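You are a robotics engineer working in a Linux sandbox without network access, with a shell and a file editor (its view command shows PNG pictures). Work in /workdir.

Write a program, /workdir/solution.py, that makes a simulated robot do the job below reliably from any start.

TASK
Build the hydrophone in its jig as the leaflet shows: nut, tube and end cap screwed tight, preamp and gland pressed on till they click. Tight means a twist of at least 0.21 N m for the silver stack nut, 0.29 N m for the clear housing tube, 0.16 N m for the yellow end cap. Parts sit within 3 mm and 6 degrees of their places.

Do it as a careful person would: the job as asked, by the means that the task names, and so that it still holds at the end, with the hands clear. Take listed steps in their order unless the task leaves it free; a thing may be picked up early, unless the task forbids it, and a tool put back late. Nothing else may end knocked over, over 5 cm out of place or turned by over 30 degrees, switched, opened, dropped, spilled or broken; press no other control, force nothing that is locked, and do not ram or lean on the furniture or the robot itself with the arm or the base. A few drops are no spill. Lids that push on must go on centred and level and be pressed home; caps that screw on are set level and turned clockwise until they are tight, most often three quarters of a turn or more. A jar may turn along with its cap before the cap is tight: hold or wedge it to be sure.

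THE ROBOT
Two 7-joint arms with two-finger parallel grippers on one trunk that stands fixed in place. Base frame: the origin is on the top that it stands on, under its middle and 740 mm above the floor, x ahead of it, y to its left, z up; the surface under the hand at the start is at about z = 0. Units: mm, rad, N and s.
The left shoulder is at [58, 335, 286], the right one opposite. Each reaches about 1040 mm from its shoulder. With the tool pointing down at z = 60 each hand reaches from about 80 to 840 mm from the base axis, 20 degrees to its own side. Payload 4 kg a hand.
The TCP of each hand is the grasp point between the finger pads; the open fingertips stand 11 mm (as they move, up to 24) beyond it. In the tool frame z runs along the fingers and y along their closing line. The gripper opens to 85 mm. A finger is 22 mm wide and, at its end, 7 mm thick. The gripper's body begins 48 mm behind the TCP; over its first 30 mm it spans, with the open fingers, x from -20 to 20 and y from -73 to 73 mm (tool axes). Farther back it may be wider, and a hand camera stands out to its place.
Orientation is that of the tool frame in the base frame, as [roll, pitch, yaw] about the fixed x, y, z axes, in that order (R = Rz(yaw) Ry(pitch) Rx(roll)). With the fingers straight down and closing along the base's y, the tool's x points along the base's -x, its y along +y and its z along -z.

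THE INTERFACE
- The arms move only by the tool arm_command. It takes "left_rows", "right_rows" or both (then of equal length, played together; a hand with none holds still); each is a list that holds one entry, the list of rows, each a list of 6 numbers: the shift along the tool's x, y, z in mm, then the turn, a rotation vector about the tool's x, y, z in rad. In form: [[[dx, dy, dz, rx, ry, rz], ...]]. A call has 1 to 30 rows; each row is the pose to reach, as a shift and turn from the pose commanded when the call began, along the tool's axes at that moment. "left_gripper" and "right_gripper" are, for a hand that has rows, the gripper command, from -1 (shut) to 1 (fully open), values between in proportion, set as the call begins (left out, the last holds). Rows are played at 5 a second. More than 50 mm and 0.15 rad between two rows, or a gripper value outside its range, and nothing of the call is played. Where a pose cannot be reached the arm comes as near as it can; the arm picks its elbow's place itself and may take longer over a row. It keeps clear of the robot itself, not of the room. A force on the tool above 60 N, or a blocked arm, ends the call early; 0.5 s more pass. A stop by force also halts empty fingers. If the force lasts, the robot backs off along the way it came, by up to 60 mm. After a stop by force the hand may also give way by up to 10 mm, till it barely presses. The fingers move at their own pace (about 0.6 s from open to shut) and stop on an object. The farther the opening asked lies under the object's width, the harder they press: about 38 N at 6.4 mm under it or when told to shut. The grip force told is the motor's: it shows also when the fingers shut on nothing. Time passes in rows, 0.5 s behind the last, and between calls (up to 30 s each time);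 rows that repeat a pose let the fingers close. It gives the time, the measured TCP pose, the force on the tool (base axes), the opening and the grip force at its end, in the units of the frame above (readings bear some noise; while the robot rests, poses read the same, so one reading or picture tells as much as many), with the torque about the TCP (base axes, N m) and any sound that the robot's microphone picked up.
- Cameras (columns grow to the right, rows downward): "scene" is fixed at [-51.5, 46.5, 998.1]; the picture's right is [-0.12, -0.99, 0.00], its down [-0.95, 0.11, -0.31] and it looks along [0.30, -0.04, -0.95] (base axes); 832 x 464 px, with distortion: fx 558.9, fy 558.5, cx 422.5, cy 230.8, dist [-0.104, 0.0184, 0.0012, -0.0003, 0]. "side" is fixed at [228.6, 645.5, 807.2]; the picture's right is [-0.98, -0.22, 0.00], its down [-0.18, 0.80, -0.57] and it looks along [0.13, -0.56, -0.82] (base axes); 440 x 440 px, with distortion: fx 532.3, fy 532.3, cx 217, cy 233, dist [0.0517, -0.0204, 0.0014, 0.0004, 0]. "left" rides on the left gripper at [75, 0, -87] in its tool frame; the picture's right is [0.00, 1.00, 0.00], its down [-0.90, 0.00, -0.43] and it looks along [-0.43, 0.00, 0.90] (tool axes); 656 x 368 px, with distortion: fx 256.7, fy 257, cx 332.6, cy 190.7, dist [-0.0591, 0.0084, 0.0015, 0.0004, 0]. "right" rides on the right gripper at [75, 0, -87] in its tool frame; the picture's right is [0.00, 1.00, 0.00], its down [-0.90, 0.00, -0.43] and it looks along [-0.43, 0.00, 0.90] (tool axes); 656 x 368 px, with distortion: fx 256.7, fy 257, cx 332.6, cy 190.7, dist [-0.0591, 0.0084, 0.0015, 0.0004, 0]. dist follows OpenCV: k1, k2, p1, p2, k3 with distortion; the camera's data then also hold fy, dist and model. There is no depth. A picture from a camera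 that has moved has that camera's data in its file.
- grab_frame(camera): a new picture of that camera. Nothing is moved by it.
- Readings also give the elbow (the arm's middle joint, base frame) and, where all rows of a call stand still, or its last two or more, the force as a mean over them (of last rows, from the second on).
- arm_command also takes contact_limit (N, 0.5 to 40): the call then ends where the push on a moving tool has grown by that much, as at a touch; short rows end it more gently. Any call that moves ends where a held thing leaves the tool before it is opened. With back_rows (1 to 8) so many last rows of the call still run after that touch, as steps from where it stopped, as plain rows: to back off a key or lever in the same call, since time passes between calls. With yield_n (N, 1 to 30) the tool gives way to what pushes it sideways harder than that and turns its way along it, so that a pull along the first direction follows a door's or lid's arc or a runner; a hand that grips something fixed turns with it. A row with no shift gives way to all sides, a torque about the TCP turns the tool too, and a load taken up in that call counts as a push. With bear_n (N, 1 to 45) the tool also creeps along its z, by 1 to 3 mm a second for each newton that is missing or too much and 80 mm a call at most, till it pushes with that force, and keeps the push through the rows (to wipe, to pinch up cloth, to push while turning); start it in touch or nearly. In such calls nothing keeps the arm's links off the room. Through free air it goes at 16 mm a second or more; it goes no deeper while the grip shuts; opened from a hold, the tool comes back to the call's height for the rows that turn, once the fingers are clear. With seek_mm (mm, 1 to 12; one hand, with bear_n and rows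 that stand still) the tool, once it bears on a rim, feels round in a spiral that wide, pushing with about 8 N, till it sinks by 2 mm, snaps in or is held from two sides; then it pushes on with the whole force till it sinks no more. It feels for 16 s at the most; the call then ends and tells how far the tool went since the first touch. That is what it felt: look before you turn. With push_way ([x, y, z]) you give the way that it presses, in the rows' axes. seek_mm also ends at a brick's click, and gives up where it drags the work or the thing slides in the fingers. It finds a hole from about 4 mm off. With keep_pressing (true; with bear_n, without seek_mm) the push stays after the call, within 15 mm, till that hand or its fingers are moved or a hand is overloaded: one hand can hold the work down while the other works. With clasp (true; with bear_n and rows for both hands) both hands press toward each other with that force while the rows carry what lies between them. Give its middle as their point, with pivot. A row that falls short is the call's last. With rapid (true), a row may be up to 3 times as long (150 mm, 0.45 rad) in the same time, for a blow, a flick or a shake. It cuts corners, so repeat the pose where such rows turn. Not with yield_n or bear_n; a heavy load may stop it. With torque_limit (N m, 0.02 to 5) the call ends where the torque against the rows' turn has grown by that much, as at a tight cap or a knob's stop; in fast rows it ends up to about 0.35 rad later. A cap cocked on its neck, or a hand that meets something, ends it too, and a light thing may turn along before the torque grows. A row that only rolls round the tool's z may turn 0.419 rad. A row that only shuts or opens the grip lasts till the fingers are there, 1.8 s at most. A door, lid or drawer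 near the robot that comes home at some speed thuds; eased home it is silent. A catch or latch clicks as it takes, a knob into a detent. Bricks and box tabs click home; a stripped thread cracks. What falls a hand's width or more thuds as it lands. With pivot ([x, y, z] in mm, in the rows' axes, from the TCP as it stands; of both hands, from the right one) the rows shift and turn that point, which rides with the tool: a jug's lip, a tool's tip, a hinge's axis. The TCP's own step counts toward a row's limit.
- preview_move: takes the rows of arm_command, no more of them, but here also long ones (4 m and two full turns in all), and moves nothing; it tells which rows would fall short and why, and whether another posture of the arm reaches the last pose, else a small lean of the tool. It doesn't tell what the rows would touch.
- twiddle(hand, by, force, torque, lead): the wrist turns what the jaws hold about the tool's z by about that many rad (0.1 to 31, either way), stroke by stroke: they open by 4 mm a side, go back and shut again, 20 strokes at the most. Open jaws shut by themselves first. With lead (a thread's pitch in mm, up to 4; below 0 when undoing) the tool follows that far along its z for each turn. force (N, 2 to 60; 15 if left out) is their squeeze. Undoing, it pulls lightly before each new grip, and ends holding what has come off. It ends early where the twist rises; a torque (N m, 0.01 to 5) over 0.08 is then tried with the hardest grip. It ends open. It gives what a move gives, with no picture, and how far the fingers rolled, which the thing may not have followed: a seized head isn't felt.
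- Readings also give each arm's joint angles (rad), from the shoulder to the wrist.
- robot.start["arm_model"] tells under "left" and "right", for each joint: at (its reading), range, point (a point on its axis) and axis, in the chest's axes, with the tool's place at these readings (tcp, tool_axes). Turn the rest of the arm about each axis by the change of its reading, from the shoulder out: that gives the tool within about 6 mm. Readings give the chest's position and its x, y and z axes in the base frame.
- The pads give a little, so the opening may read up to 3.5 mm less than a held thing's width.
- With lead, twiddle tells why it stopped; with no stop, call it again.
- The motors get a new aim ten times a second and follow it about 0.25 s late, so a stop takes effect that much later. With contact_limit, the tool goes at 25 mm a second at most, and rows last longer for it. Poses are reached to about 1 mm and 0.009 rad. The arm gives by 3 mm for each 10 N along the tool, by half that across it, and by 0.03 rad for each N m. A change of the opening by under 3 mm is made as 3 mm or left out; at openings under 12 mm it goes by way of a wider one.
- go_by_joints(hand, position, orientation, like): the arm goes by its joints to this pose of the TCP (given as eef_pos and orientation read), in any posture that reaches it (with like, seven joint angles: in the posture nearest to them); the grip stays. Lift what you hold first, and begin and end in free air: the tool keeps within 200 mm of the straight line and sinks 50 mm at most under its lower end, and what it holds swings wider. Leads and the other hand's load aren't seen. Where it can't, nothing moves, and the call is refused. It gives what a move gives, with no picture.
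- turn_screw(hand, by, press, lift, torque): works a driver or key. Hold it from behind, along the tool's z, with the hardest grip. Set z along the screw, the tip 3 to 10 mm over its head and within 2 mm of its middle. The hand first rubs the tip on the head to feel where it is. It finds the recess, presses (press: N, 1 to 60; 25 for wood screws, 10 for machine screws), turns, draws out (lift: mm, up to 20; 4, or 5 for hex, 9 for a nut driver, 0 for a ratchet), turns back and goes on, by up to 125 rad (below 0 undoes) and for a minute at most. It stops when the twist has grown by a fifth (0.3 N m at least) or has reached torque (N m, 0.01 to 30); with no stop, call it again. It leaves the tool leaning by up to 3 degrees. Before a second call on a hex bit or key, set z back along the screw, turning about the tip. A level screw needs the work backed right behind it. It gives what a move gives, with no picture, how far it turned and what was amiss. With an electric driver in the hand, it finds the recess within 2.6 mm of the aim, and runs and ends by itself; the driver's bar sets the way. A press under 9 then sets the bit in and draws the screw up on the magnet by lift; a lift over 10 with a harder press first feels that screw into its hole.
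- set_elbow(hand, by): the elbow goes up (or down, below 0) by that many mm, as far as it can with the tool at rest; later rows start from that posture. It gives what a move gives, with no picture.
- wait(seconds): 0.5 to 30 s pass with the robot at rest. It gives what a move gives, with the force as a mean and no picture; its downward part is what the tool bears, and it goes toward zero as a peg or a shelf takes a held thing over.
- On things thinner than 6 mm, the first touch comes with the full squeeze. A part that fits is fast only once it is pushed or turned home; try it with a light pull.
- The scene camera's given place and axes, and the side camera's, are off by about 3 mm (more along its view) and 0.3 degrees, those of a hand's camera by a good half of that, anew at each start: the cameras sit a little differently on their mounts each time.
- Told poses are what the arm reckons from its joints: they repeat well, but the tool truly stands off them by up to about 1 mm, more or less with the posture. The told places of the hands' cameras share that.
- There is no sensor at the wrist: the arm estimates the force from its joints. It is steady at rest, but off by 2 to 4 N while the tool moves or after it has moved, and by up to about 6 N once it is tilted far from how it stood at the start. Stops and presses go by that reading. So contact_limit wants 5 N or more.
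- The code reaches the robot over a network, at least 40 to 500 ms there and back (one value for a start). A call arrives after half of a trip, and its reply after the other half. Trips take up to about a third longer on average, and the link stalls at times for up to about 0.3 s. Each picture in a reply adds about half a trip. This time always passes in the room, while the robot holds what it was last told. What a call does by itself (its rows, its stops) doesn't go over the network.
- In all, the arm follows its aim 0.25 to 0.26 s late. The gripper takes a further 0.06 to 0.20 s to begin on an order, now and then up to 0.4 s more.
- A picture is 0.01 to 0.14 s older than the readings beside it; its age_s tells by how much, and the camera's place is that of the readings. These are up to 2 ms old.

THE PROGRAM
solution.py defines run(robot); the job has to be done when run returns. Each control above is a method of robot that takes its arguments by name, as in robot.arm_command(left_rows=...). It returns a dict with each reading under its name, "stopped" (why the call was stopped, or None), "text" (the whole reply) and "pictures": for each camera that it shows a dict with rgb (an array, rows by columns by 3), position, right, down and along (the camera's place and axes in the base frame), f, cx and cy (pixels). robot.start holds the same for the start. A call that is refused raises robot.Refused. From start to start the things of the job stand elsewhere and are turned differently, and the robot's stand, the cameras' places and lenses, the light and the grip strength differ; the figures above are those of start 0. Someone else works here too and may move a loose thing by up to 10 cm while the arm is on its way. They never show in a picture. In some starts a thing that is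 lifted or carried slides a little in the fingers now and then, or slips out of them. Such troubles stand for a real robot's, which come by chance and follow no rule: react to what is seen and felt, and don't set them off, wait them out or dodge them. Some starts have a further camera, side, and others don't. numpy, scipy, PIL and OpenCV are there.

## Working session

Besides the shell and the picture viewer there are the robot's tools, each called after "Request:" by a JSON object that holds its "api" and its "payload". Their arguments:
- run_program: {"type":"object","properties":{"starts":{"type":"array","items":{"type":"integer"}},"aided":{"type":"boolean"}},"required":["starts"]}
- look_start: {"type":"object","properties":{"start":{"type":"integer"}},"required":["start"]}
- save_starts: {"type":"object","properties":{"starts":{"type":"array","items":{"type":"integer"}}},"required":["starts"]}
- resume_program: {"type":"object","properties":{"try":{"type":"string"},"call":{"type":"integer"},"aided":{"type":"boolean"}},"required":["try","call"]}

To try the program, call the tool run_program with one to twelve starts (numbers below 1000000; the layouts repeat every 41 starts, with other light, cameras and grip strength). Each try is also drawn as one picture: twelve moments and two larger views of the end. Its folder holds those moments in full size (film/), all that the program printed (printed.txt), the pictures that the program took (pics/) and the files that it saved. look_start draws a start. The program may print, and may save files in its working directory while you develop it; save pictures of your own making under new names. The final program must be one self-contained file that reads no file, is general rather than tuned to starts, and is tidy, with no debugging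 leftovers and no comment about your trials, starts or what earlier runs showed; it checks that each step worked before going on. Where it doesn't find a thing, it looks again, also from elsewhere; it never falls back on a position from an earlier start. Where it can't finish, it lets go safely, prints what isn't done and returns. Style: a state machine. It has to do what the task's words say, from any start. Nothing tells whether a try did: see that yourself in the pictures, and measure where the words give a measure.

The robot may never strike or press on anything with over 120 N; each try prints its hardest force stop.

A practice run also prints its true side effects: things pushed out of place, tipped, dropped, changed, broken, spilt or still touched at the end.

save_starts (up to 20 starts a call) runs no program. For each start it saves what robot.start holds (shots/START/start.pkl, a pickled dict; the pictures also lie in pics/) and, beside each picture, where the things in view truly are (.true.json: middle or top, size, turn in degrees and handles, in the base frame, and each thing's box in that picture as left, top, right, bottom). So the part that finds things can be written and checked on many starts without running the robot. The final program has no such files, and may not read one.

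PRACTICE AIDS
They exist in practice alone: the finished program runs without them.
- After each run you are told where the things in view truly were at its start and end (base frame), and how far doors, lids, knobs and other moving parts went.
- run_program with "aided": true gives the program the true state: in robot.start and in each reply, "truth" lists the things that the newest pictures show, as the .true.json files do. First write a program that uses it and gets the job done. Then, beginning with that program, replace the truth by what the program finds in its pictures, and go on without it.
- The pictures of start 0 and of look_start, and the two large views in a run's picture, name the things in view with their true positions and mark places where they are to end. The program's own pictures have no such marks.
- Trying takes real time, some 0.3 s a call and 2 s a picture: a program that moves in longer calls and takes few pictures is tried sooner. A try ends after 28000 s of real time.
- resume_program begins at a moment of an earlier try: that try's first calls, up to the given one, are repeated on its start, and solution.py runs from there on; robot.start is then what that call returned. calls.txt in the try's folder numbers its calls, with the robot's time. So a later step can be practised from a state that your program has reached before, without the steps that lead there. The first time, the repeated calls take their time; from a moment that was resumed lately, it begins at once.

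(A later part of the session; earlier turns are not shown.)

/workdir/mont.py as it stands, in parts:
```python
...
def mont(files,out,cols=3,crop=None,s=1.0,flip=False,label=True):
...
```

Request:
{"api": "run_program", "payload": {"starts": [30,31,32,33,34,35,36,37,38,39,40], "aided": false}}

```text
start 30: the program ran to its end; ended at 1418 s after 619 calls; force stops 0; side effects: none; picture: runs/043_start30/film.png
truly, at the start (base frame, mm): red seal ring middle [445.0, 130.0, 20.0], turned -88.0 degrees; blue insulating sleeve middle [333.0, 129.0, 32.0], turned 74.0 degrees; cream piezo ring middle [360.0, 180.0, 21.0], turned -94.0 degrees; copper contact ring middle [285.0, -95.0, 20.0], turned -85.0 degrees; cream piezo ring middle [360.0, 250.0, 21.0], turned -89.0 degrees; copper contact ring middle [285.0, -165.0, 20.0], turned -89.0 degrees; cream piezo ring middle [285.0, 180.0, 21.0], turned -89.0 degrees; copper contact ring middle [360.0, -95.0, 20.0], turned -90.0 degrees; cream piezo ring middle [285.0, 250.0, 21.0], turned -94.0 degrees; brass tail weight middle [383.0, -157.0, 16.0], turned -80.0 degrees; silver stack nut middle [273.0, -288.0, 16.0], turned 104.0 degrees; green preamp can middle [205.0, -249.0, 14.0], turned -1.0 degrees; clear housing tube middle [451.0, -62.0, 36.0], turned -146.0 degrees; yellow end cap middle [457.0, -286.0, 19.0], turned -146.0 degrees; black cable gland middle [509.0, -206.0, 19.0], turned 124.0 degrees; hydrophone leaflet middle [635.0, 10.0, 133.0], turned -90.0 degrees
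truly, at the end (base frame, mm): red seal ring middle [356.0, 10.0, 21.0], turned -90.0 degrees; blue insulating sleeve middle [355.0, 11.0, 57.0], turned 77.0 degrees; cream piezo ring middle [355.0, 11.0, 38.0], turned -88.0 degrees; copper contact ring middle [355.0, 10.0, 57.0], turned -86.0 degrees; cream piezo ring middle [355.0, 11.0, 76.0], turned -152.0 degrees; copper contact ring middle [355.0, 10.0, 70.0], turned -92.0 degrees; cream piezo ring middle [354.0, 10.0, 51.0], turned -105.0 degrees; copper contact ring middle [355.0, 10.0, 44.0], turned -92.0 degrees; cream piezo ring middle [354.0, 10.0, 63.0], turned -112.0 degrees; brass tail weight middle [354.0, 10.0, 87.0], turned -69.0 degrees; silver stack nut middle [355.0, 10.0, 101.0], turned 168.0 degrees; green preamp can middle [355.0, 10.0, 118.0], turned 70.0 degrees; clear housing tube middle [355.0, 10.0, 80.0], turned -42.0 degrees; yellow end cap middle [355.0, 10.0, 136.0], turned -148.0 degrees; black cable gland middle [355.0, 10.0, 157.0], turned -126.0 degrees
PICK: stopped in row 6 (right hand): the held thing left the tool; the commanded pose is now the measured one
PICK: stopped in row 5 (left hand): the held thing left the tool; the commanded pose is now the measured one
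PICK: the fingers did not get the piezo ring
LOOK: the piezo ring is not where it was seen
The hydrophone is built.

start 31: the program ran to its end; ended at 1332 s after 565 calls; force stops 0; side effects: none; picture: runs/043_start31/film.png
truly, at the start (base frame, mm): red seal ring middle [445.0, -20.0, 20.0], turned -88.0 degrees; blue insulating sleeve middle [192.0, 126.0, 6.0], turned 91.0 degrees; cream piezo ring middle [360.0, 30.0, 21.0], turned -94.0 degrees; copper contact ring middle [285.0, -245.0, 20.0], turned -85.0 degrees; cream piezo ring middle [360.0, 100.0, 21.0], turned -89.0 degrees; copper contact ring middle [285.0, -315.0, 20.0], turned -89.0 degrees; cream piezo ring middle [285.0, 30.0, 21.0], turned -89.0 degrees; copper contact ring middle [360.0, -245.0, 20.0], turned -90.0 degrees; cream piezo ring middle [285.0, 100.0, 21.0], turned -94.0 degrees; brass tail weight middle [228.0, -341.0, 16.0], turned 71.0 degrees; silver stack nut middle [297.0, -470.0, 7.0], turned -30.0 degrees; green preamp can middle [224.0, -399.0, 18.0], turned 91.0 degrees; clear housing tube middle [483.0, 98.0, 36.0], turned -77.0 degrees; yellow end cap middle [458.0, -278.0, 19.0], turned 30.0 degrees; black cable gland middle [511.0, -404.0, 18.0], turned -153.0 degrees; hydrophone leaflet middle [636.0, -148.0, 133.0], turned -88.0 degrees
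truly, at the end (base frame, mm): red seal ring middle [356.0, -140.0, 21.0], turned -93.0 degrees; cream piezo ring middle [356.0, -140.0, 38.0], turned -105.0 degrees; copper contact ring middle [356.0, -141.0, 57.0], turned -83.0 degrees; cream piezo ring middle [356.0, -141.0, 63.0], turned -93.0 degrees; copper contact ring middle [356.0, -141.0, 70.0], turned -93.0 degrees; cream piezo ring middle [355.0, -141.0, 51.0], turned -90.0 degrees; copper contact ring middle [356.0, -141.0, 44.0], turned -85.0 degrees; cream piezo ring middle [355.0, -140.0, 76.0], turned -96.0 degrees; brass tail weight middle [355.0, -140.0, 87.0], turned 66.0 degrees; silver stack nut middle [355.0, -140.0, 101.0], turned 123.0 degrees; green preamp can middle [355.0, -140.0, 118.0], turned 61.0 degrees; clear housing tube middle [355.0, -140.0, 80.0], turned 84.0 degrees; yellow end cap middle [355.0, -140.0, 136.0], turned 30.0 degrees; black cable gland middle [355.0, -140.0, 157.0], turned -102.0 degrees; hydrophone leaflet middle [636.0, -148.0, 133.0], turned -88.0 degrees; hydrophone foot middle [355.0, -140.0, 66.0], turned -91.0 degrees
The hydrophone is built.

start 32: the program ran to its end; ended at 1408 s after 630 calls; force stops 0; side effects: none; picture: runs/043_start32/film.png
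truly, at the start (base frame, mm): red seal ring middle [395.0, -20.0, 20.0], turned -88.0 degrees; blue insulating sleeve middle [303.0, -73.0, 32.0], turned -113.0 degrees; cream piezo ring middle [310.0, 30.0, 21.0], turned -94.0 degrees; copper contact ring middle [235.0, -245.0, 20.0], turned -85.0 degrees; cream piezo ring middle [310.0, 100.0, 21.0], turned -89.0 degrees; copper contact ring middle [235.0, -315.0, 20.0], turned -89.0 degrees; cream piezo ring middle [235.0, 30.0, 21.0], turned -89.0 degrees; copper contact ring middle [310.0, -245.0, 20.0], turned -90.0 degrees; cream piezo ring middle [235.0, 100.0, 21.0], turned -94.0 degrees; brass tail weight middle [278.0, -494.0, 7.0], turned -145.0 degrees; silver stack nut middle [287.0, -414.0, 16.0], turned 152.0 degrees; green preamp can middle [167.0, -353.0, 18.0], turned -36.0 degrees; clear housing tube middle [391.0, 187.0, 32.0], turned 36.0 degrees; yellow end cap middle [392.0, -137.0, 19.0], turned -161.0 degrees; black cable gland middle [453.0, -285.0, 18.0], turned 95.0 degrees; hydrophone leaflet middle [585.0, -140.0, 133.0], turned -90.0 degrees
truly, at the end (base frame, mm): red seal ring middle [306.0, -139.0, 21.0], turned 78.0 degrees; blue insulating sleeve middle [305.0, -140.0, 57.0], turned -116.0 degrees; cream piezo ring middle [305.0, -140.0, 38.0], turned -98.0 degrees; copper contact ring middle [305.0, -141.0, 57.0], turned -88.0 degrees; cream piezo ring middle [305.0, -140.0, 64.0], turned -92.0 degrees; copper contact ring middle [305.0, -140.0, 70.0], turned 58.0 degrees; cream piezo ring middle [304.0, -140.0, 51.0], turned -90.0 degrees; copper contact ring middle [305.0, -140.0, 44.0], turned -76.0 degrees; cream piezo ring middle [305.0, -141.0, 76.0], turned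 -97.0 degrees; brass tail weight middle [306.0, -140.0, 87.0], turned 152.0 degrees; silver stack nut middle [305.0, -140.0, 101.0], turned 0.0 degrees; green preamp can middle [305.0, -140.0, 118.0], turned -50.0 degrees; clear housing tube middle [305.0, -140.0, 80.0], turned -107.0 degrees; yellow end cap middle [305.0, -140.0, 136.0], turned -40.0 degrees; black cable gland middle [305.0, -140.0, 157.0], turned -169.0 degrees; hydrophone leaflet middle [585.0, -140.0, 133.0], turned -90.0 degrees
PICK: the preamp has moved
PICK: the preamp has moved
The hydrophone is built.

start 33: the program ran to its end; ended at 1483 s after 626 calls; force stops 0; side effects: none; picture: runs/043_start33/film.png
truly, at the start (base frame, mm): red seal ring middle [445.0, 80.0, 20.0], turned -88.0 degrees; blue insulating sleeve middle [313.0, 327.0, 23.0], turned 29.0 degrees; cream piezo ring middle [360.0, 130.0, 21.0], turned -94.0 degrees; copper contact ring middle [285.0, -145.0, 20.0], turned -85.0 degrees; cream piezo ring middle [360.0, 200.0, 21.0], turned -89.0 degrees; copper contact ring middle [285.0, -215.0, 20.0], turned -89.0 degrees; cream piezo ring middle [285.0, 130.0, 21.0], turned -89.0 degrees; copper contact ring middle [360.0, -145.0, 20.0], turned -90.0 degrees; cream piezo ring middle [285.0, 200.0, 21.0], turned -94.0 degrees; brass tail weight middle [208.0, -293.0, 14.0], turned -135.0 degrees; silver stack nut middle [287.0, -299.0, 16.0], turned 61.0 degrees; green preamp can middle [290.0, -413.0, 9.0], turned 76.0 degrees; clear housing tube middle [450.0, 216.0, 36.0], turned -179.0 degrees; yellow end cap middle [432.0, -157.0, 19.0], turned -172.0 degrees; black cable gland middle [428.0, -62.0, 19.0], turned 40.0 degrees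; hydrophone leaflet middle [649.0, -41.0, 133.0], turned -90.0 degrees
truly, at the end (base frame, mm): red seal ring middle [355.0, -41.0, 21.0], turned -90.0 degrees; blue insulating sleeve middle [356.0, -40.0, 57.0], turned 19.0 degrees; cream piezo ring middle [356.0, -41.0, 38.0], turned -97.0 degrees; copper contact ring middle [356.0, -41.0, 57.0], turned -91.0 degrees; cream piezo ring middle [356.0, -40.0, 63.0], turned -123.0 degrees; copper contact ring middle [355.0, -41.0, 70.0], turned -72.0 degrees; cream piezo ring middle [356.0, -41.0, 51.0], turned -107.0 degrees; copper contact ring middle [355.0, -41.0, 44.0], turned -91.0 degrees; cream piezo ring middle [355.0, -40.0, 76.0], turned -129.0 degrees; brass tail weight middle [355.0, -41.0, 87.0], turned -65.0 degrees; silver stack nut middle [355.0, -40.0, 101.0], turned 164.0 degrees; green preamp can middle [355.0, -40.0, 118.0], turned 106.0 degrees; clear housing tube middle [355.0, -40.0, 80.0], turned -102.0 degrees; yellow end cap middle [355.0, -40.0, 136.0], turned -155.0 degrees; black cable gland middle [355.0, -40.0, 157.0], turned -146.0 degrees
PICK: the hand met something on its way to the tail weight
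LOWER: the cable gland does not go on
The hydrophone is built.

start 34: the program ran to its end; ended at 1319 s after 537 calls; force stops 0; side effects: none; picture: runs/043_start34/film.png
truly, at the start (base frame, mm): red seal ring middle [445.0, 130.0, 20.0], turned -88.0 degrees; blue insulating sleeve middle [404.0, -100.0, 32.0], turned -179.0 degrees; cream piezo ring middle [360.0, 180.0, 21.0], turned -94.0 degrees; copper contact ring middle [285.0, -95.0, 20.0], turned -85.0 degrees; cream piezo ring middle [360.0, 250.0, 21.0], turned -89.0 degrees; copper contact ring middle [285.0, -165.0, 20.0], turned -89.0 degrees; cream piezo ring middle [285.0, 180.0, 21.0], turned -89.0 degrees; copper contact ring middle [360.0, -95.0, 20.0], turned -90.0 degrees; cream piezo ring middle [285.0, 250.0, 21.0], turned -94.0 degrees; brass tail weight middle [398.0, -198.0, 16.0], turned 63.0 degrees; silver stack nut middle [307.0, -316.0, 7.0], turned 176.0 degrees; green preamp can middle [153.0, -211.0, 9.0], turned 144.0 degrees; clear housing tube middle [429.0, 232.0, 36.0], turned 34.0 degrees; yellow end cap middle [477.0, -280.0, 19.0], turned 60.0 degrees; black cable gland middle [410.0, -310.0, 10.0], turned -83.0 degrees; hydrophone leaflet middle [634.0, -7.0, 133.0], turned -90.0 degrees
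truly, at the end (base frame, mm): red seal ring middle [355.0, 10.0, 21.0], turned -87.0 degrees; blue insulating sleeve middle [355.0, 10.0, 57.0], turned -173.0 degrees; cream piezo ring middle [355.0, 10.0, 38.0], turned -112.0 degrees; copper contact ring middle [355.0, 10.0, 57.0], turned -76.0 degrees; cream piezo ring middle [356.0, 10.0, 63.0], turned -104.0 degrees; copper contact ring middle [355.0, 9.0, 70.0], turned -81.0 degrees; cream piezo ring middle [354.0, 10.0, 51.0], turned -107.0 degrees; copper contact ring middle [354.0, 10.0, 44.0], turned -75.0 degrees; cream piezo ring middle [355.0, 10.0, 76.0], turned -101.0 degrees; brass tail weight middle [355.0, 10.0, 87.0], turned 59.0 degrees; silver stack nut middle [355.0, 10.0, 101.0], turned -151.0 degrees; green preamp can middle [355.0, 10.0, 118.0], turned -171.0 degrees; clear housing tube middle [355.0, 10.0, 80.0], turned 58.0 degrees; yellow end cap middle [355.0, 10.0, 136.0], turned 53.0 degrees; black cable gland middle [355.0, 10.0, 157.0], turned 151.0 degrees
PICK: the fingers did not get the stack nut
LOOK: the stack nut is not where it was seen
The hydrophone is built.

start 35: the program ran to its end; ended at 1205 s after 525 calls; force stops 0; side effects: none; picture: runs/043_start35/film.png
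truly, at the start (base frame, mm): red seal ring middle [445.0, 30.0, 20.0], turned -88.0 degrees; blue insulating sleeve middle [358.0, -21.0, 32.0], turned -92.0 degrees; cream piezo ring middle [360.0, 80.0, 21.0], turned -94.0 degrees; copper contact ring middle [285.0, -195.0, 20.0], turned -85.0 degrees; cream piezo ring middle [360.0, 150.0, 21.0], turned -89.0 degrees; copper contact ring middle [285.0, -265.0, 20.0], turned -89.0 degrees; cream piezo ring middle [285.0, 80.0, 21.0], turned -89.0 degrees; copper contact ring middle [360.0, -195.0, 20.0], turned -90.0 degrees; cream piezo ring middle [285.0, 150.0, 21.0], turned -94.0 degrees; brass tail weight middle [360.0, -265.0, 16.0], turned -92.0 degrees; silver stack nut middle [226.0, -426.0, 7.0], turned -88.0 degrees; green preamp can middle [382.0, -362.0, 18.0], turned -100.0 degrees; clear housing tube middle [456.0, 203.0, 35.0], turned 161.0 degrees; yellow end cap middle [468.0, -376.0, 19.0], turned -96.0 degrees; black cable gland middle [441.0, -65.0, 18.0], turned -110.0 degrees; hydrophone foot middle [355.0, -90.0, 66.0], turned -90.0 degrees
truly, at the end (base frame, mm): red seal ring middle [355.0, -90.0, 21.0], turned -92.0 degrees; blue insulating sleeve middle [355.0, -90.0, 57.0], turned -93.0 degrees; cream piezo ring middle [355.0, -89.0, 38.0], turned -97.0 degrees; copper contact ring middle [356.0, -89.0, 57.0], turned -71.0 degrees; cream piezo ring middle [355.0, -89.0, 63.0], turned -122.0 degrees; copper contact ring middle [355.0, -89.0, 70.0], turned -92.0 degrees; cream piezo ring middle [356.0, -90.0, 51.0], turned -90.0 degrees; copper contact ring middle [356.0, -89.0, 44.0], turned -76.0 degrees; cream piezo ring middle [355.0, -89.0, 76.0], turned -97.0 degrees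; brass tail weight middle [356.0, -89.0, 87.0], turned -81.0 degrees; silver stack nut middle [355.0, -90.0, 101.0], turned 10.0 degrees; green preamp can middle [355.0, -90.0, 118.0], turned -98.0 degrees; clear housing tube middle [355.0, -90.0, 80.0], turned -83.0 degrees; yellow end cap middle [355.0, -90.0, 136.0], turned -85.0 degrees; black cable gland middle [355.0, -90.0, 157.0], turned 145.0 degrees; hydrophone foot middle [355.0, -90.0, 66.0], turned -91.0 degrees
The hydrophone is built.

start 36: the program ran to its end; ended at 1411 s after 555 calls; force stops 0; side effects: none; picture: runs/043_start36/film.png
truly, at the start (base frame, mm): red seal ring middle [395.0, 30.0, 20.0], turned -88.0 degrees; blue insulating sleeve middle [251.0, 36.0, 32.0], turned -50.0 degrees; cream piezo ring middle [310.0, 80.0, 21.0], turned -94.0 degrees; copper contact ring middle [235.0, -195.0, 20.0], turned -85.0 degrees; cream piezo ring middle [310.0, 150.0, 21.0], turned -89.0 degrees; copper contact ring middle [235.0, -265.0, 20.0], turned -89.0 degrees; cream piezo ring middle [235.0, 80.0, 21.0], turned -89.0 degrees; copper contact ring middle [310.0, -195.0, 20.0], turned -90.0 degrees; cream piezo ring middle [235.0, 150.0, 21.0], turned -94.0 degrees; brass tail weight middle [279.0, -403.0, 12.0], turned 15.0 degrees; silver stack nut middle [175.0, -404.0, 14.0], turned 175.0 degrees; green preamp can middle [293.0, -312.0, 18.0], turned 121.0 degrees; clear housing tube middle [437.0, 207.0, 35.0], turned 15.0 degrees; yellow end cap middle [409.0, -234.0, 19.0], turned -74.0 degrees; black cable gland middle [375.0, -327.0, 18.0], turned 173.0 degrees; hydrophone leaflet middle [582.0, -101.0, 133.0], turned -91.0 degrees
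truly, at the end (base frame, mm): red seal ring middle [305.0, -89.0, 21.0], turned -88.0 degrees; blue insulating sleeve middle [305.0, -90.0, 57.0], turned -55.0 degrees; cream piezo ring middle [305.0, -90.0, 38.0], turned -86.0 degrees; copper contact ring middle [306.0, -90.0, 57.0], turned -90.0 degrees; cream piezo ring middle [305.0, -90.0, 63.0], turned -93.0 degrees; copper contact ring middle [305.0, -90.0, 70.0], turned -93.0 degrees; cream piezo ring middle [304.0, -90.0, 51.0], turned -91.0 degrees; copper contact ring middle [304.0, -90.0, 44.0], turned -76.0 degrees; cream piezo ring middle [306.0, -90.0, 76.0], turned -90.0 degrees; brass tail weight middle [306.0, -90.0, 87.0], turned 24.0 degrees; silver stack nut middle [305.0, -90.0, 101.0], turned 2.0 degrees; green preamp can middle [305.0, -90.0, 118.0], turned 121.0 degrees; clear housing tube middle [305.0, -90.0, 80.0], turned -5.0 degrees; yellow end cap middle [305.0, -90.0, 136.0], turned -76.0 degrees; black cable gland middle [305.0, -90.0, 157.0], turned -63.0 degrees; hydrophone leaflet middle [582.0, -101.0, 133.0], turned -91.0 degrees
PICK: stopped in row 5 (left hand): the held thing left the tool; the commanded pose is now the measured one
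The hydrophone is built.

start 37: the program ran to its end; ended at 1344 s after 592 calls; force stops 0; side effects: none; picture: runs/043_start37/film.png
truly, at the start (base frame, mm): red seal ring middle [395.0, 180.0, 20.0], turned -88.0 degrees; blue insulating sleeve middle [231.0, 344.0, 32.0], turned 136.0 degrees; cream piezo ring middle [310.0, 230.0, 21.0], turned -94.0 degrees; copper contact ring middle [235.0, -45.0, 20.0], turned -85.0 degrees; cream piezo ring middle [310.0, 300.0, 21.0], turned -89.0 degrees; copper contact ring middle [235.0, -115.0, 20.0], turned -89.0 degrees; cream piezo ring middle [235.0, 230.0, 21.0], turned -89.0 degrees; copper contact ring middle [310.0, -45.0, 20.0], turned -90.0 degrees; cream piezo ring middle [235.0, 300.0, 21.0], turned -94.0 degrees; brass tail weight middle [270.0, -250.0, 13.0], turned 78.0 degrees; silver stack nut middle [177.0, -143.0, 16.0], turned -135.0 degrees; green preamp can middle [194.0, -222.0, 18.0], turned -122.0 degrees; clear housing tube middle [407.0, 86.0, 36.0], turned -8.0 degrees; yellow end cap middle [427.0, -60.0, 19.0], turned -138.0 degrees; black cable gland middle [366.0, -149.0, 18.0], turned -2.0 degrees; hydrophone leaflet middle [592.0, 56.0, 133.0], turned -88.0 degrees
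truly, at the end (base frame, mm): red seal ring middle [305.0, 60.0, 21.0], turned -94.0 degrees; blue insulating sleeve middle [305.0, 60.0, 57.0], turned 135.0 degrees; cream piezo ring middle [305.0, 59.0, 38.0], turned -128.0 degrees; copper contact ring middle [305.0, 59.0, 57.0], turned -86.0 degrees; cream piezo ring middle [305.0, 60.0, 64.0], turned -152.0 degrees; copper contact ring middle [305.0, 59.0, 70.0], turned -91.0 degrees; cream piezo ring middle [305.0, 59.0, 51.0], turned -90.0 degrees; copper contact ring middle [305.0, 59.0, 44.0], turned -91.0 degrees; cream piezo ring middle [304.0, 60.0, 76.0], turned -97.0 degrees; brass tail weight middle [304.0, 60.0, 87.0], turned 91.0 degrees; silver stack nut middle [305.0, 60.0, 101.0], turned -9.0 degrees; green preamp can middle [305.0, 60.0, 118.0], turned -122.0 degrees; clear housing tube middle [305.0, 60.0, 80.0], turned 114.0 degrees; yellow end cap middle [305.0, 60.0, 136.0], turned -138.0 degrees; black cable gland middle [305.0, 60.0, 157.0], turned -101.0 degrees; hydrophone leaflet middle [592.0, 56.0, 133.0], turned -88.0 degrees
PICK: the hand met something on its way to the tail weight
The hydrophone is built.

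start 38: the program ran to its end; ended at 1292 s after 561 calls; force stops 0; side effects: none; picture: runs/043_start38/film.png
truly, at the start (base frame, mm): red seal ring middle [445.0, 130.0, 20.0], turned -88.0 degrees; blue insulating sleeve middle [382.0, 336.0, 23.0], turned -146.0 degrees; cream piezo ring middle [360.0, 180.0, 21.0], turned -94.0 degrees; copper contact ring middle [285.0, -95.0, 20.0], turned -85.0 degrees; cream piezo ring middle [360.0, 250.0, 21.0], turned -89.0 degrees; copper contact ring middle [285.0, -165.0, 20.0], turned -89.0 degrees; cream piezo ring middle [285.0, 180.0, 21.0], turned -89.0 degrees; copper contact ring middle [360.0, -95.0, 20.0], turned -90.0 degrees; cream piezo ring middle [285.0, 250.0, 21.0], turned -94.0 degrees; brass tail weight middle [396.0, -293.0, 15.0], turned -100.0 degrees; silver stack nut middle [225.0, -296.0, 13.0], turned 7.0 degrees; green preamp can middle [395.0, -179.0, 18.0], turned 115.0 degrees; clear housing tube middle [445.0, 251.0, 36.0], turned 130.0 degrees; yellow end cap middle [489.0, -27.0, 19.0], turned 97.0 degrees; black cable gland middle [414.0, -231.0, 19.0], turned 157.0 degrees; hydrophone foot middle [355.0, 10.0, 66.0], turned -90.0 degrees
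truly, at the end (base frame, mm): red seal ring middle [355.0, 9.0, 21.0], turned -90.0 degrees; blue insulating sleeve middle [355.0, 9.0, 57.0], turned -163.0 degrees; cream piezo ring middle [356.0, 9.0, 38.0], turned -97.0 degrees; copper contact ring middle [355.0, 9.0, 57.0], turned -75.0 degrees; cream piezo ring middle [355.0, 10.0, 63.0], turned -108.0 degrees; copper contact ring middle [356.0, 10.0, 70.0], turned -79.0 degrees; cream piezo ring middle [355.0, 9.0, 51.0], turned -106.0 degrees; copper contact ring middle [355.0, 10.0, 44.0], turned -75.0 degrees; cream piezo ring middle [356.0, 10.0, 76.0], turned -100.0 degrees; brass tail weight middle [355.0, 10.0, 87.0], turned -67.0 degrees; silver stack nut middle [355.0, 10.0, 101.0], turned -129.0 degrees; green preamp can middle [355.0, 10.0, 118.0], turned 115.0 degrees; clear housing tube middle [355.0, 10.0, 80.0], turned 71.0 degrees; yellow end cap middle [355.0, 10.0, 136.0], turned 111.0 degrees; black cable gland middle [355.0, 10.0, 157.0], turned -132.0 degrees
PICK: the fingers did not get the tail weight
LOOK: the tail weight is not where it was seen
The hydrophone is built.

start 39: the program ran to its end; ended at 1556 s after 568 calls; force stops 0; side effects: none; picture: runs/043_start39/film.png
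truly, at the start (base frame, mm): red seal ring middle [395.0, 80.0, 20.0], turned -88.0 degrees; blue insulating sleeve middle [343.0, 23.0, 32.0], turned 87.0 degrees; cream piezo ring middle [310.0, 130.0, 21.0], turned -94.0 degrees; copper contact ring middle [235.0, -145.0, 20.0], turned -85.0 degrees; cream piezo ring middle [310.0, 200.0, 21.0], turned -89.0 degrees; copper contact ring middle [235.0, -215.0, 20.0], turned -89.0 degrees; cream piezo ring middle [235.0, 130.0, 21.0], turned -89.0 degrees; copper contact ring middle [310.0, -145.0, 20.0], turned -90.0 degrees; cream piezo ring middle [235.0, 200.0, 21.0], turned -94.0 degrees; brass tail weight middle [304.0, -310.0, 16.0], turned 132.0 degrees; silver stack nut middle [270.0, -394.0, 7.0], turned 146.0 degrees; green preamp can middle [308.0, -203.0, 18.0], turned -37.0 degrees; clear housing tube middle [384.0, 274.0, 34.0], turned 77.0 degrees; yellow end cap middle [410.0, -92.0, 19.0], turned -44.0 degrees; black cable gland middle [444.0, -301.0, 19.0], turned -39.0 degrees; hydrophone leaflet middle [585.0, -11.0, 133.0], turned -91.0 degrees
truly, at the end (base frame, mm): red seal ring middle [305.0, -39.0, 21.0], turned -106.0 degrees; blue insulating sleeve middle [306.0, -40.0, 57.0], turned 87.0 degrees; cream piezo ring middle [306.0, -40.0, 38.0], turned -97.0 degrees; copper contact ring middle [305.0, -41.0, 57.0], turned -88.0 degrees; cream piezo ring middle [306.0, -40.0, 63.0], turned -108.0 degrees; copper contact ring middle [306.0, -40.0, 70.0], turned -94.0 degrees; cream piezo ring middle [305.0, -40.0, 51.0], turned -107.0 degrees; copper contact ring middle [305.0, -40.0, 44.0], turned -75.0 degrees; cream piezo ring middle [305.0, -41.0, 76.0], turned -99.0 degrees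; brass tail weight middle [305.0, -40.0, 87.0], turned -175.0 degrees; silver stack nut middle [305.0, -40.0, 101.0], turned -45.0 degrees; green preamp can middle [305.0, -40.0, 118.0], turned -36.0 degrees; clear housing tube middle [305.0, -40.0, 80.0], turned 78.0 degrees; yellow end cap middle [305.0, -40.0, 136.0], turned -46.0 degrees; black cable gland middle [305.0, -40.0, 157.0], turned -34.0 degrees
PICK: stopped in row 7 (left hand): the held thing left the tool; the commanded pose is now the measured one
The hydrophone is built.

start 40: the program ran to its end; ended at 1330 s after 539 calls; force stops 0; side effects: none; picture: runs/043_start40/film.png
truly, at the start (base frame, mm): red seal ring middle [445.0, 130.0, 20.0], turned -88.0 degrees; blue insulating sleeve middle [322.0, 132.0, 32.0], turned 33.0 degrees; cream piezo ring middle [360.0, 180.0, 21.0], turned -94.0 degrees; copper contact ring middle [285.0, -95.0, 20.0], turned -85.0 degrees; cream piezo ring middle [360.0, 250.0, 21.0], turned -89.0 degrees; copper contact ring middle [285.0, -165.0, 20.0], turned -89.0 degrees; cream piezo ring middle [285.0, 180.0, 21.0], turned -89.0 degrees; copper contact ring middle [360.0, -95.0, 20.0], turned -90.0 degrees; cream piezo ring middle [285.0, 250.0, 21.0], turned -94.0 degrees; brass tail weight middle [339.0, -296.0, 14.0], turned 158.0 degrees; silver stack nut middle [346.0, -178.0, 16.0], turned 117.0 degrees; green preamp can middle [256.0, -295.0, 17.0], turned 121.0 degrees; clear housing tube middle [507.0, 287.0, 35.0], turned 84.0 degrees; yellow end cap middle [454.0, -128.0, 19.0], turned 15.0 degrees; black cable gland middle [500.0, -198.0, 18.0], turned -100.0 degrees; hydrophone foot middle [355.0, 10.0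, 66.0], turned -90.0 degrees
truly, at the end (base frame, mm): red seal ring middle [356.0, 10.0, 21.0], turned -90.0 degrees; blue insulating sleeve middle [355.0, 10.0, 57.0], turned 34.0 degrees; cream piezo ring middle [355.0, 11.0, 38.0], turned -98.0 degrees; copper contact ring middle [356.0, 10.0, 57.0], turned -76.0 degrees; cream piezo ring middle [355.0, 10.0, 63.0], turned -108.0 degrees; copper contact ring middle [355.0, 10.0, 70.0], turned -78.0 degrees; cream piezo ring middle [355.0, 10.0, 51.0], turned -96.0 degrees; copper contact ring middle [355.0, 10.0, 44.0], turned -76.0 degrees; cream piezo ring middle [356.0, 10.0, 76.0], turned -99.0 degrees; brass tail weight middle [355.0, 10.0, 87.0], turned -150.0 degrees; silver stack nut middle [355.0, 10.0, 101.0], turned -149.0 degrees; green preamp can middle [355.0, 10.0, 118.0], turned 116.0 degrees; clear housing tube middle [355.0, 10.0, 80.0], turned 64.0 degrees; yellow end cap middle [355.0, 10.0, 136.0], turned 30.0 degrees; black cable gland middle [355.0, 10.0, 157.0], turned 139.0 degrees
The hydrophone is built.
```

View /workdir/runs/043_start31/film.png

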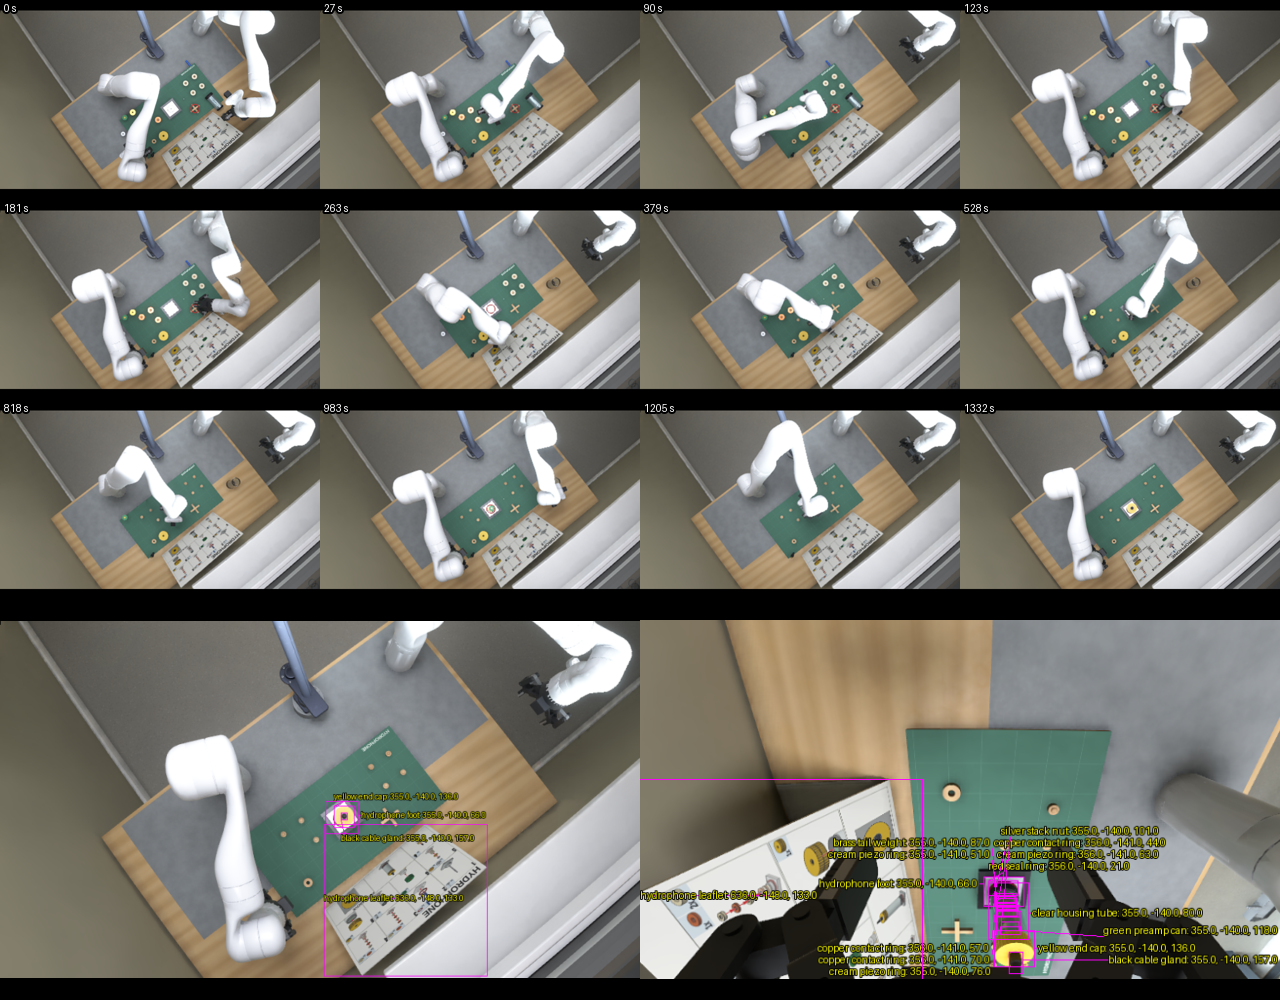

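```bash
cd /workdir; ls runs/043_start31 runs/043_start31/film; ls runs/043_start31/pics | wc -l; cat runs/043_start31/printed.txt; head -5 runs/043_start31/calls.txt; grep -n twiddle runs/043_start31/calls.txt | cut -c1-400
```

```text
runs/043_start31:
calls.txt
film
film.png
pics
printed.txt
solution.py

runs/043_start31/film:
00_0s.png
01_27s.png
02_90s.png
03_123s.png
04_181s.png
05_263s.png
06_379s.png
07_528s.png
08_818s.png
09_983s.png
10_1205s.png
11_1332s.png
222
The hydrophone is built.
1 11.8 s go_by_joints
2 16.1 s go_by_joints
3 16.1 s grab_frame
4 16.4 s grab_frame
5 17.0 s grab_frame
388:388 690.2 s twiddle
390:390 736.2 s twiddle
392:392 772.1 s twiddle
394:394 817.6 s twiddle
396:396 853.1 s twiddle
398:398 881.8 s twiddle
400:400 894.8 s twiddle
482:482 1044.6 s twiddle
485:485 1090.7 s twiddle
487:487 1117.5 s twiddle
489:489 1130.3 s twiddle
520:520 1204.5 s twiddle
522:522 1251.0 s twiddle
524:524 1270.3 s twiddle
527:527 1284.8 s twiddle
```

```bash
cd /workdir; cat mont.py; ls runs/043_start31/pics | grep png | tr '\n' ' '
```

```text
import cv2,numpy as np,sys
def mont(files,out,cols=3,crop=None,s=1.0,flip=False,label=True):
    ims=[]
    for f in files:
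        im=cv2.imread(f) if isinstance(f,str) else f
        if crop: im=im[crop[1]:crop[3],crop[0]:crop[2]]
        if flip: im=im[::-1,::-1]
        im=np.ascontiguousarray(cv2.resize(im,None,fx=s,fy=s,interpolation=cv2.INTER_CUBIC if s>1 else cv2.INTER_AREA))
        if label and isinstance(f,str): cv2.putText(im,f.split('/')[-1][:-4],(3,14),0,0.5,(255,0,255),1)
        ims.append(im)
    H=max(i.shape[0] for i in ims); W=max(i.shape[1] for i in ims)
    ims=[cv2.copyMakeBorder(i,0,H-i.shape[0],0,W-i.shape[1],0) for i in ims]
    while len(ims)%cols: ims.append(np.zeros_like(ims[0]))
    cv2.imwrite(out,np.vstack([np.hstack(ims[i:i+cols]) for i in range(0,len(ims),cols)]))
000_left.png 000_right.png 000_scene.png 000_side.png 004_scene.png 005_scene.png 006_scene.png 010_left.png 013_left.png 016_left.png 022_left.png 025_left.png 029_left.png 036_right.png 039_right.png 043_right.png 046_right.png 051_right.png 055_right.png 062_left.png 065_left.png 070_left.png 080_left.png 090_left.png 093_left.png 097_left.png 100_left.png 104_left.png 112_left.png 122_left.png 125_left.png 128_left.png 133_left.png 142_left.png 153_right.png 156_right.png 160_right.png 168_right.png 171_right.png 180_right.png 186_left.png 189_left.png 193_left.png 201_left.png 209_left.png 215_right.png 218_right.png 222_right.png 230_right.png 239_right.png 244_left.png 247_left.png 251_left.png 259_left.png 267_left.png 271_left.png 274_left.png 278_left.png 285_left.png 294_left.png 297_left.png 300_left.png 304_left.png 312_left.png 320_left.png 326_left.png 329_left.png 333_left.png 340_left.png 349_left.png 352_left.png 355_left.png 359_left.png 367_left.png 375_left.png 378_left.png 382_left.png 389_left.png 396_left.png 403_left.png 409_right.png 412_right.png 416_right.png 423_right.png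 449_right.png 452_right.png 455_right.png 459_right.png 466_right.png 477_left.png 480_left.png 486_right.png 493_right.png 502_right.png 508_left.png 511_left.png 515_left.png 522_left.png 542_left.png 549_right.png 552_right.png 556_right.png 563_right.png 582_right.png 585_scene.png 586_side.png 589_right.png 592_right.png 596_right.png 603_right.png 613_right.png 
```

```bash
cd /workdir; python - <<'E'
from mont import mont
d='runs/043_start31/pics/'
mont([d+n+'.png' for n in ['153_right','180_right','186_left','201_left','209_left','215_right','230_right','239_right','259_left']],'v/final31.png',cols=3,s=0.8)
E
grep -n "def \|^class " solution.py | sed -n 130,260p
```

```text
982:    def grasps(cramped):
985:    def roomy(options, gap):
988:    def direct(cramped):
994:    def staged(cramped, lay):
1012:def useful_set_downs(bench, part, side, held, lay, hands):
1022:def view_poses(bench, side, target, liked_axes, slant, taken=()):
1044:def survey_poses(bench, side):
1055:class Paint:
1082:def within(values, limits, softness):
1086:def is_green(colours):
1090:def exposure(rgb):
1097:def flat_grid(low, high, cell, z):
1101:def joined(pairs):
1105:class Shape:
1110:    def __init__(self, bands=(), corners=(), screens=()):
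1127:    def skin(self):
1140:    def exposed(self, points, eye):
1148:    def edges(self, eye):
1161:    def faces(self, eye, up):
1171:def shape_of(kind):
1175:class Picture:
1178:    def __init__(self, rgb, white):
1184:    def colours(self):
1190:    def paint(self, name):
1198:    def grain(self, coarseness):
1208:class View:
1211:    def __init__(self, frame, camera, white):
1220:    def project(self, points):
1229:    def ray(self, pixels):
1233:    def point_at(self, pixel, z):
1238:    def scale(self, point):
1243:    def sample(layer, pixels):
1248:    def shows(self, points):
1251:    def without(self, hulls):
1262:    def without_limbs(self, limbs):
1275:    def balance(self, board):
1281:    def outline(self, shape, pose):
1289:    def edge_offsets(self, pixels, normals, reach):
1304:def match(view, shape, pose, reach=0, coarseness=1, painted=True):
1309:    def share(layer, pixels, weights, doubt):
1330:def fit(views, shape, pose, spread, expected=None, frame=np.eye(3), reaches=(3, 2, 1.5, 1.5)):
1360:def work_bands(done):
1366:def work_shape(done):
1370:def corrected(camera, mount):
1375:def landmarks():
1384:def find_board(view):
1395:def find_leaflet(view, jig):
1397:    def rim(inset):
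1402:    def paper(points):
1414:def calibrate(views, jig, leeway):
1421:    def settle(values):
1427:    def misses(values):
1452:def attitudes(kind):
1461:def seen_at(view, part, pixel):
1466:def coarseness(view, part):
1470:def likelihood(bench, part):
1480:def merit(view, part):
1491:def ways_to_rest(bench, view, part):
1501:def refine(bench, views, part):
1506:    def fitted(guess, leeway, tilt):
1520:def seeds(bench, view, kind, around, radius):
1532:    def mean_within(reach, layer):
1551:def spot(bench, view, kind, around, radius):
1575:def showing(views, part):
1581:def follow(bench, views, part):
1584:    def explained(sighting):
1596:def overlap(one, other):
1600:def is_credible(bench, part):
1606:def take_stock(bench, views, around, radius, wanted=None):
1620:    def likeliest():
1641:def find_again(view, part):
1652:def find_held(view, tool, held):
1658:    def sighting(swing, slide, sag):
1676:def find_rod(view, done, rod):
1681:def askew_poses(kind, rod):
1691:def find_on_work(view, done, rod):
1696:    def best_fit(model, guesses, count, loose):
1711:class Eyes:
1714:    def __init__(self, robot, arms, bench):
1719:    def grab(self, camera):
1735:    def of_bench(self, view):
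1741:    def find_bench(self):
1754:def loaded_hand(load):
1759:class Hands:
1762:    def __init__(self, robot, bench):
1767:    def other(self, arm):
1770:    def nearest(self, place):
1773:    def tools(self):
1776:    def unwind(self, arm):
1785:    def park(self, arm):
1790:    def travel(self, arm, goal, load=None, opening=None):
1803:    def routes(self, arm, start, goal, load):
1807:    def rise(self, arm, load=None, step=25.0):
1816:    def move(self, arm, goal, load=None, opening=None):
1832:class State(Enum):
1851:class Job:
1854:    def __init__(self, robot):
1865:    def begin_step(self):
1876:    def kind(self):
1879:    def run(self):
1893:    def survey(self):
1916:    def choose(self):
1926:    def view(self, target, liked_axes, slant):
1936:    def search_view(self, source):
1945:    def is_worth_a_look(self, lead):
1950:    def search(self):
1972:    def look(self):
1994:    def picks(self):
1996:        def is_tried(grasp):
2008:    def approach(self, picks):
2017:    def take(self, grasp, shift):
2031:    def pick(self):
2043:    def retake(self):
2054:    def reach(self, poses, opening=None):
2058:    def check_grip(self):
2062:    def see_held(self):
2069:    def let_go(self):
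2074:    def feel_for_floor(self):
2076:        def gap():
2084:    def stage(self):
2107:    def fit(self):
2124:    def lower(self):
2136:    def feel_way_on(self):
2141:        def height():
2164:    def over_work(self, height):
2170:    def screw(self):
2191:    def hover_over(self, opening, height, rank=lambda pose: 0):
2202:    def nudge(self):
2218:    def press(self):
2228:    def see_on_work(self):
2238:    def check(self):
```

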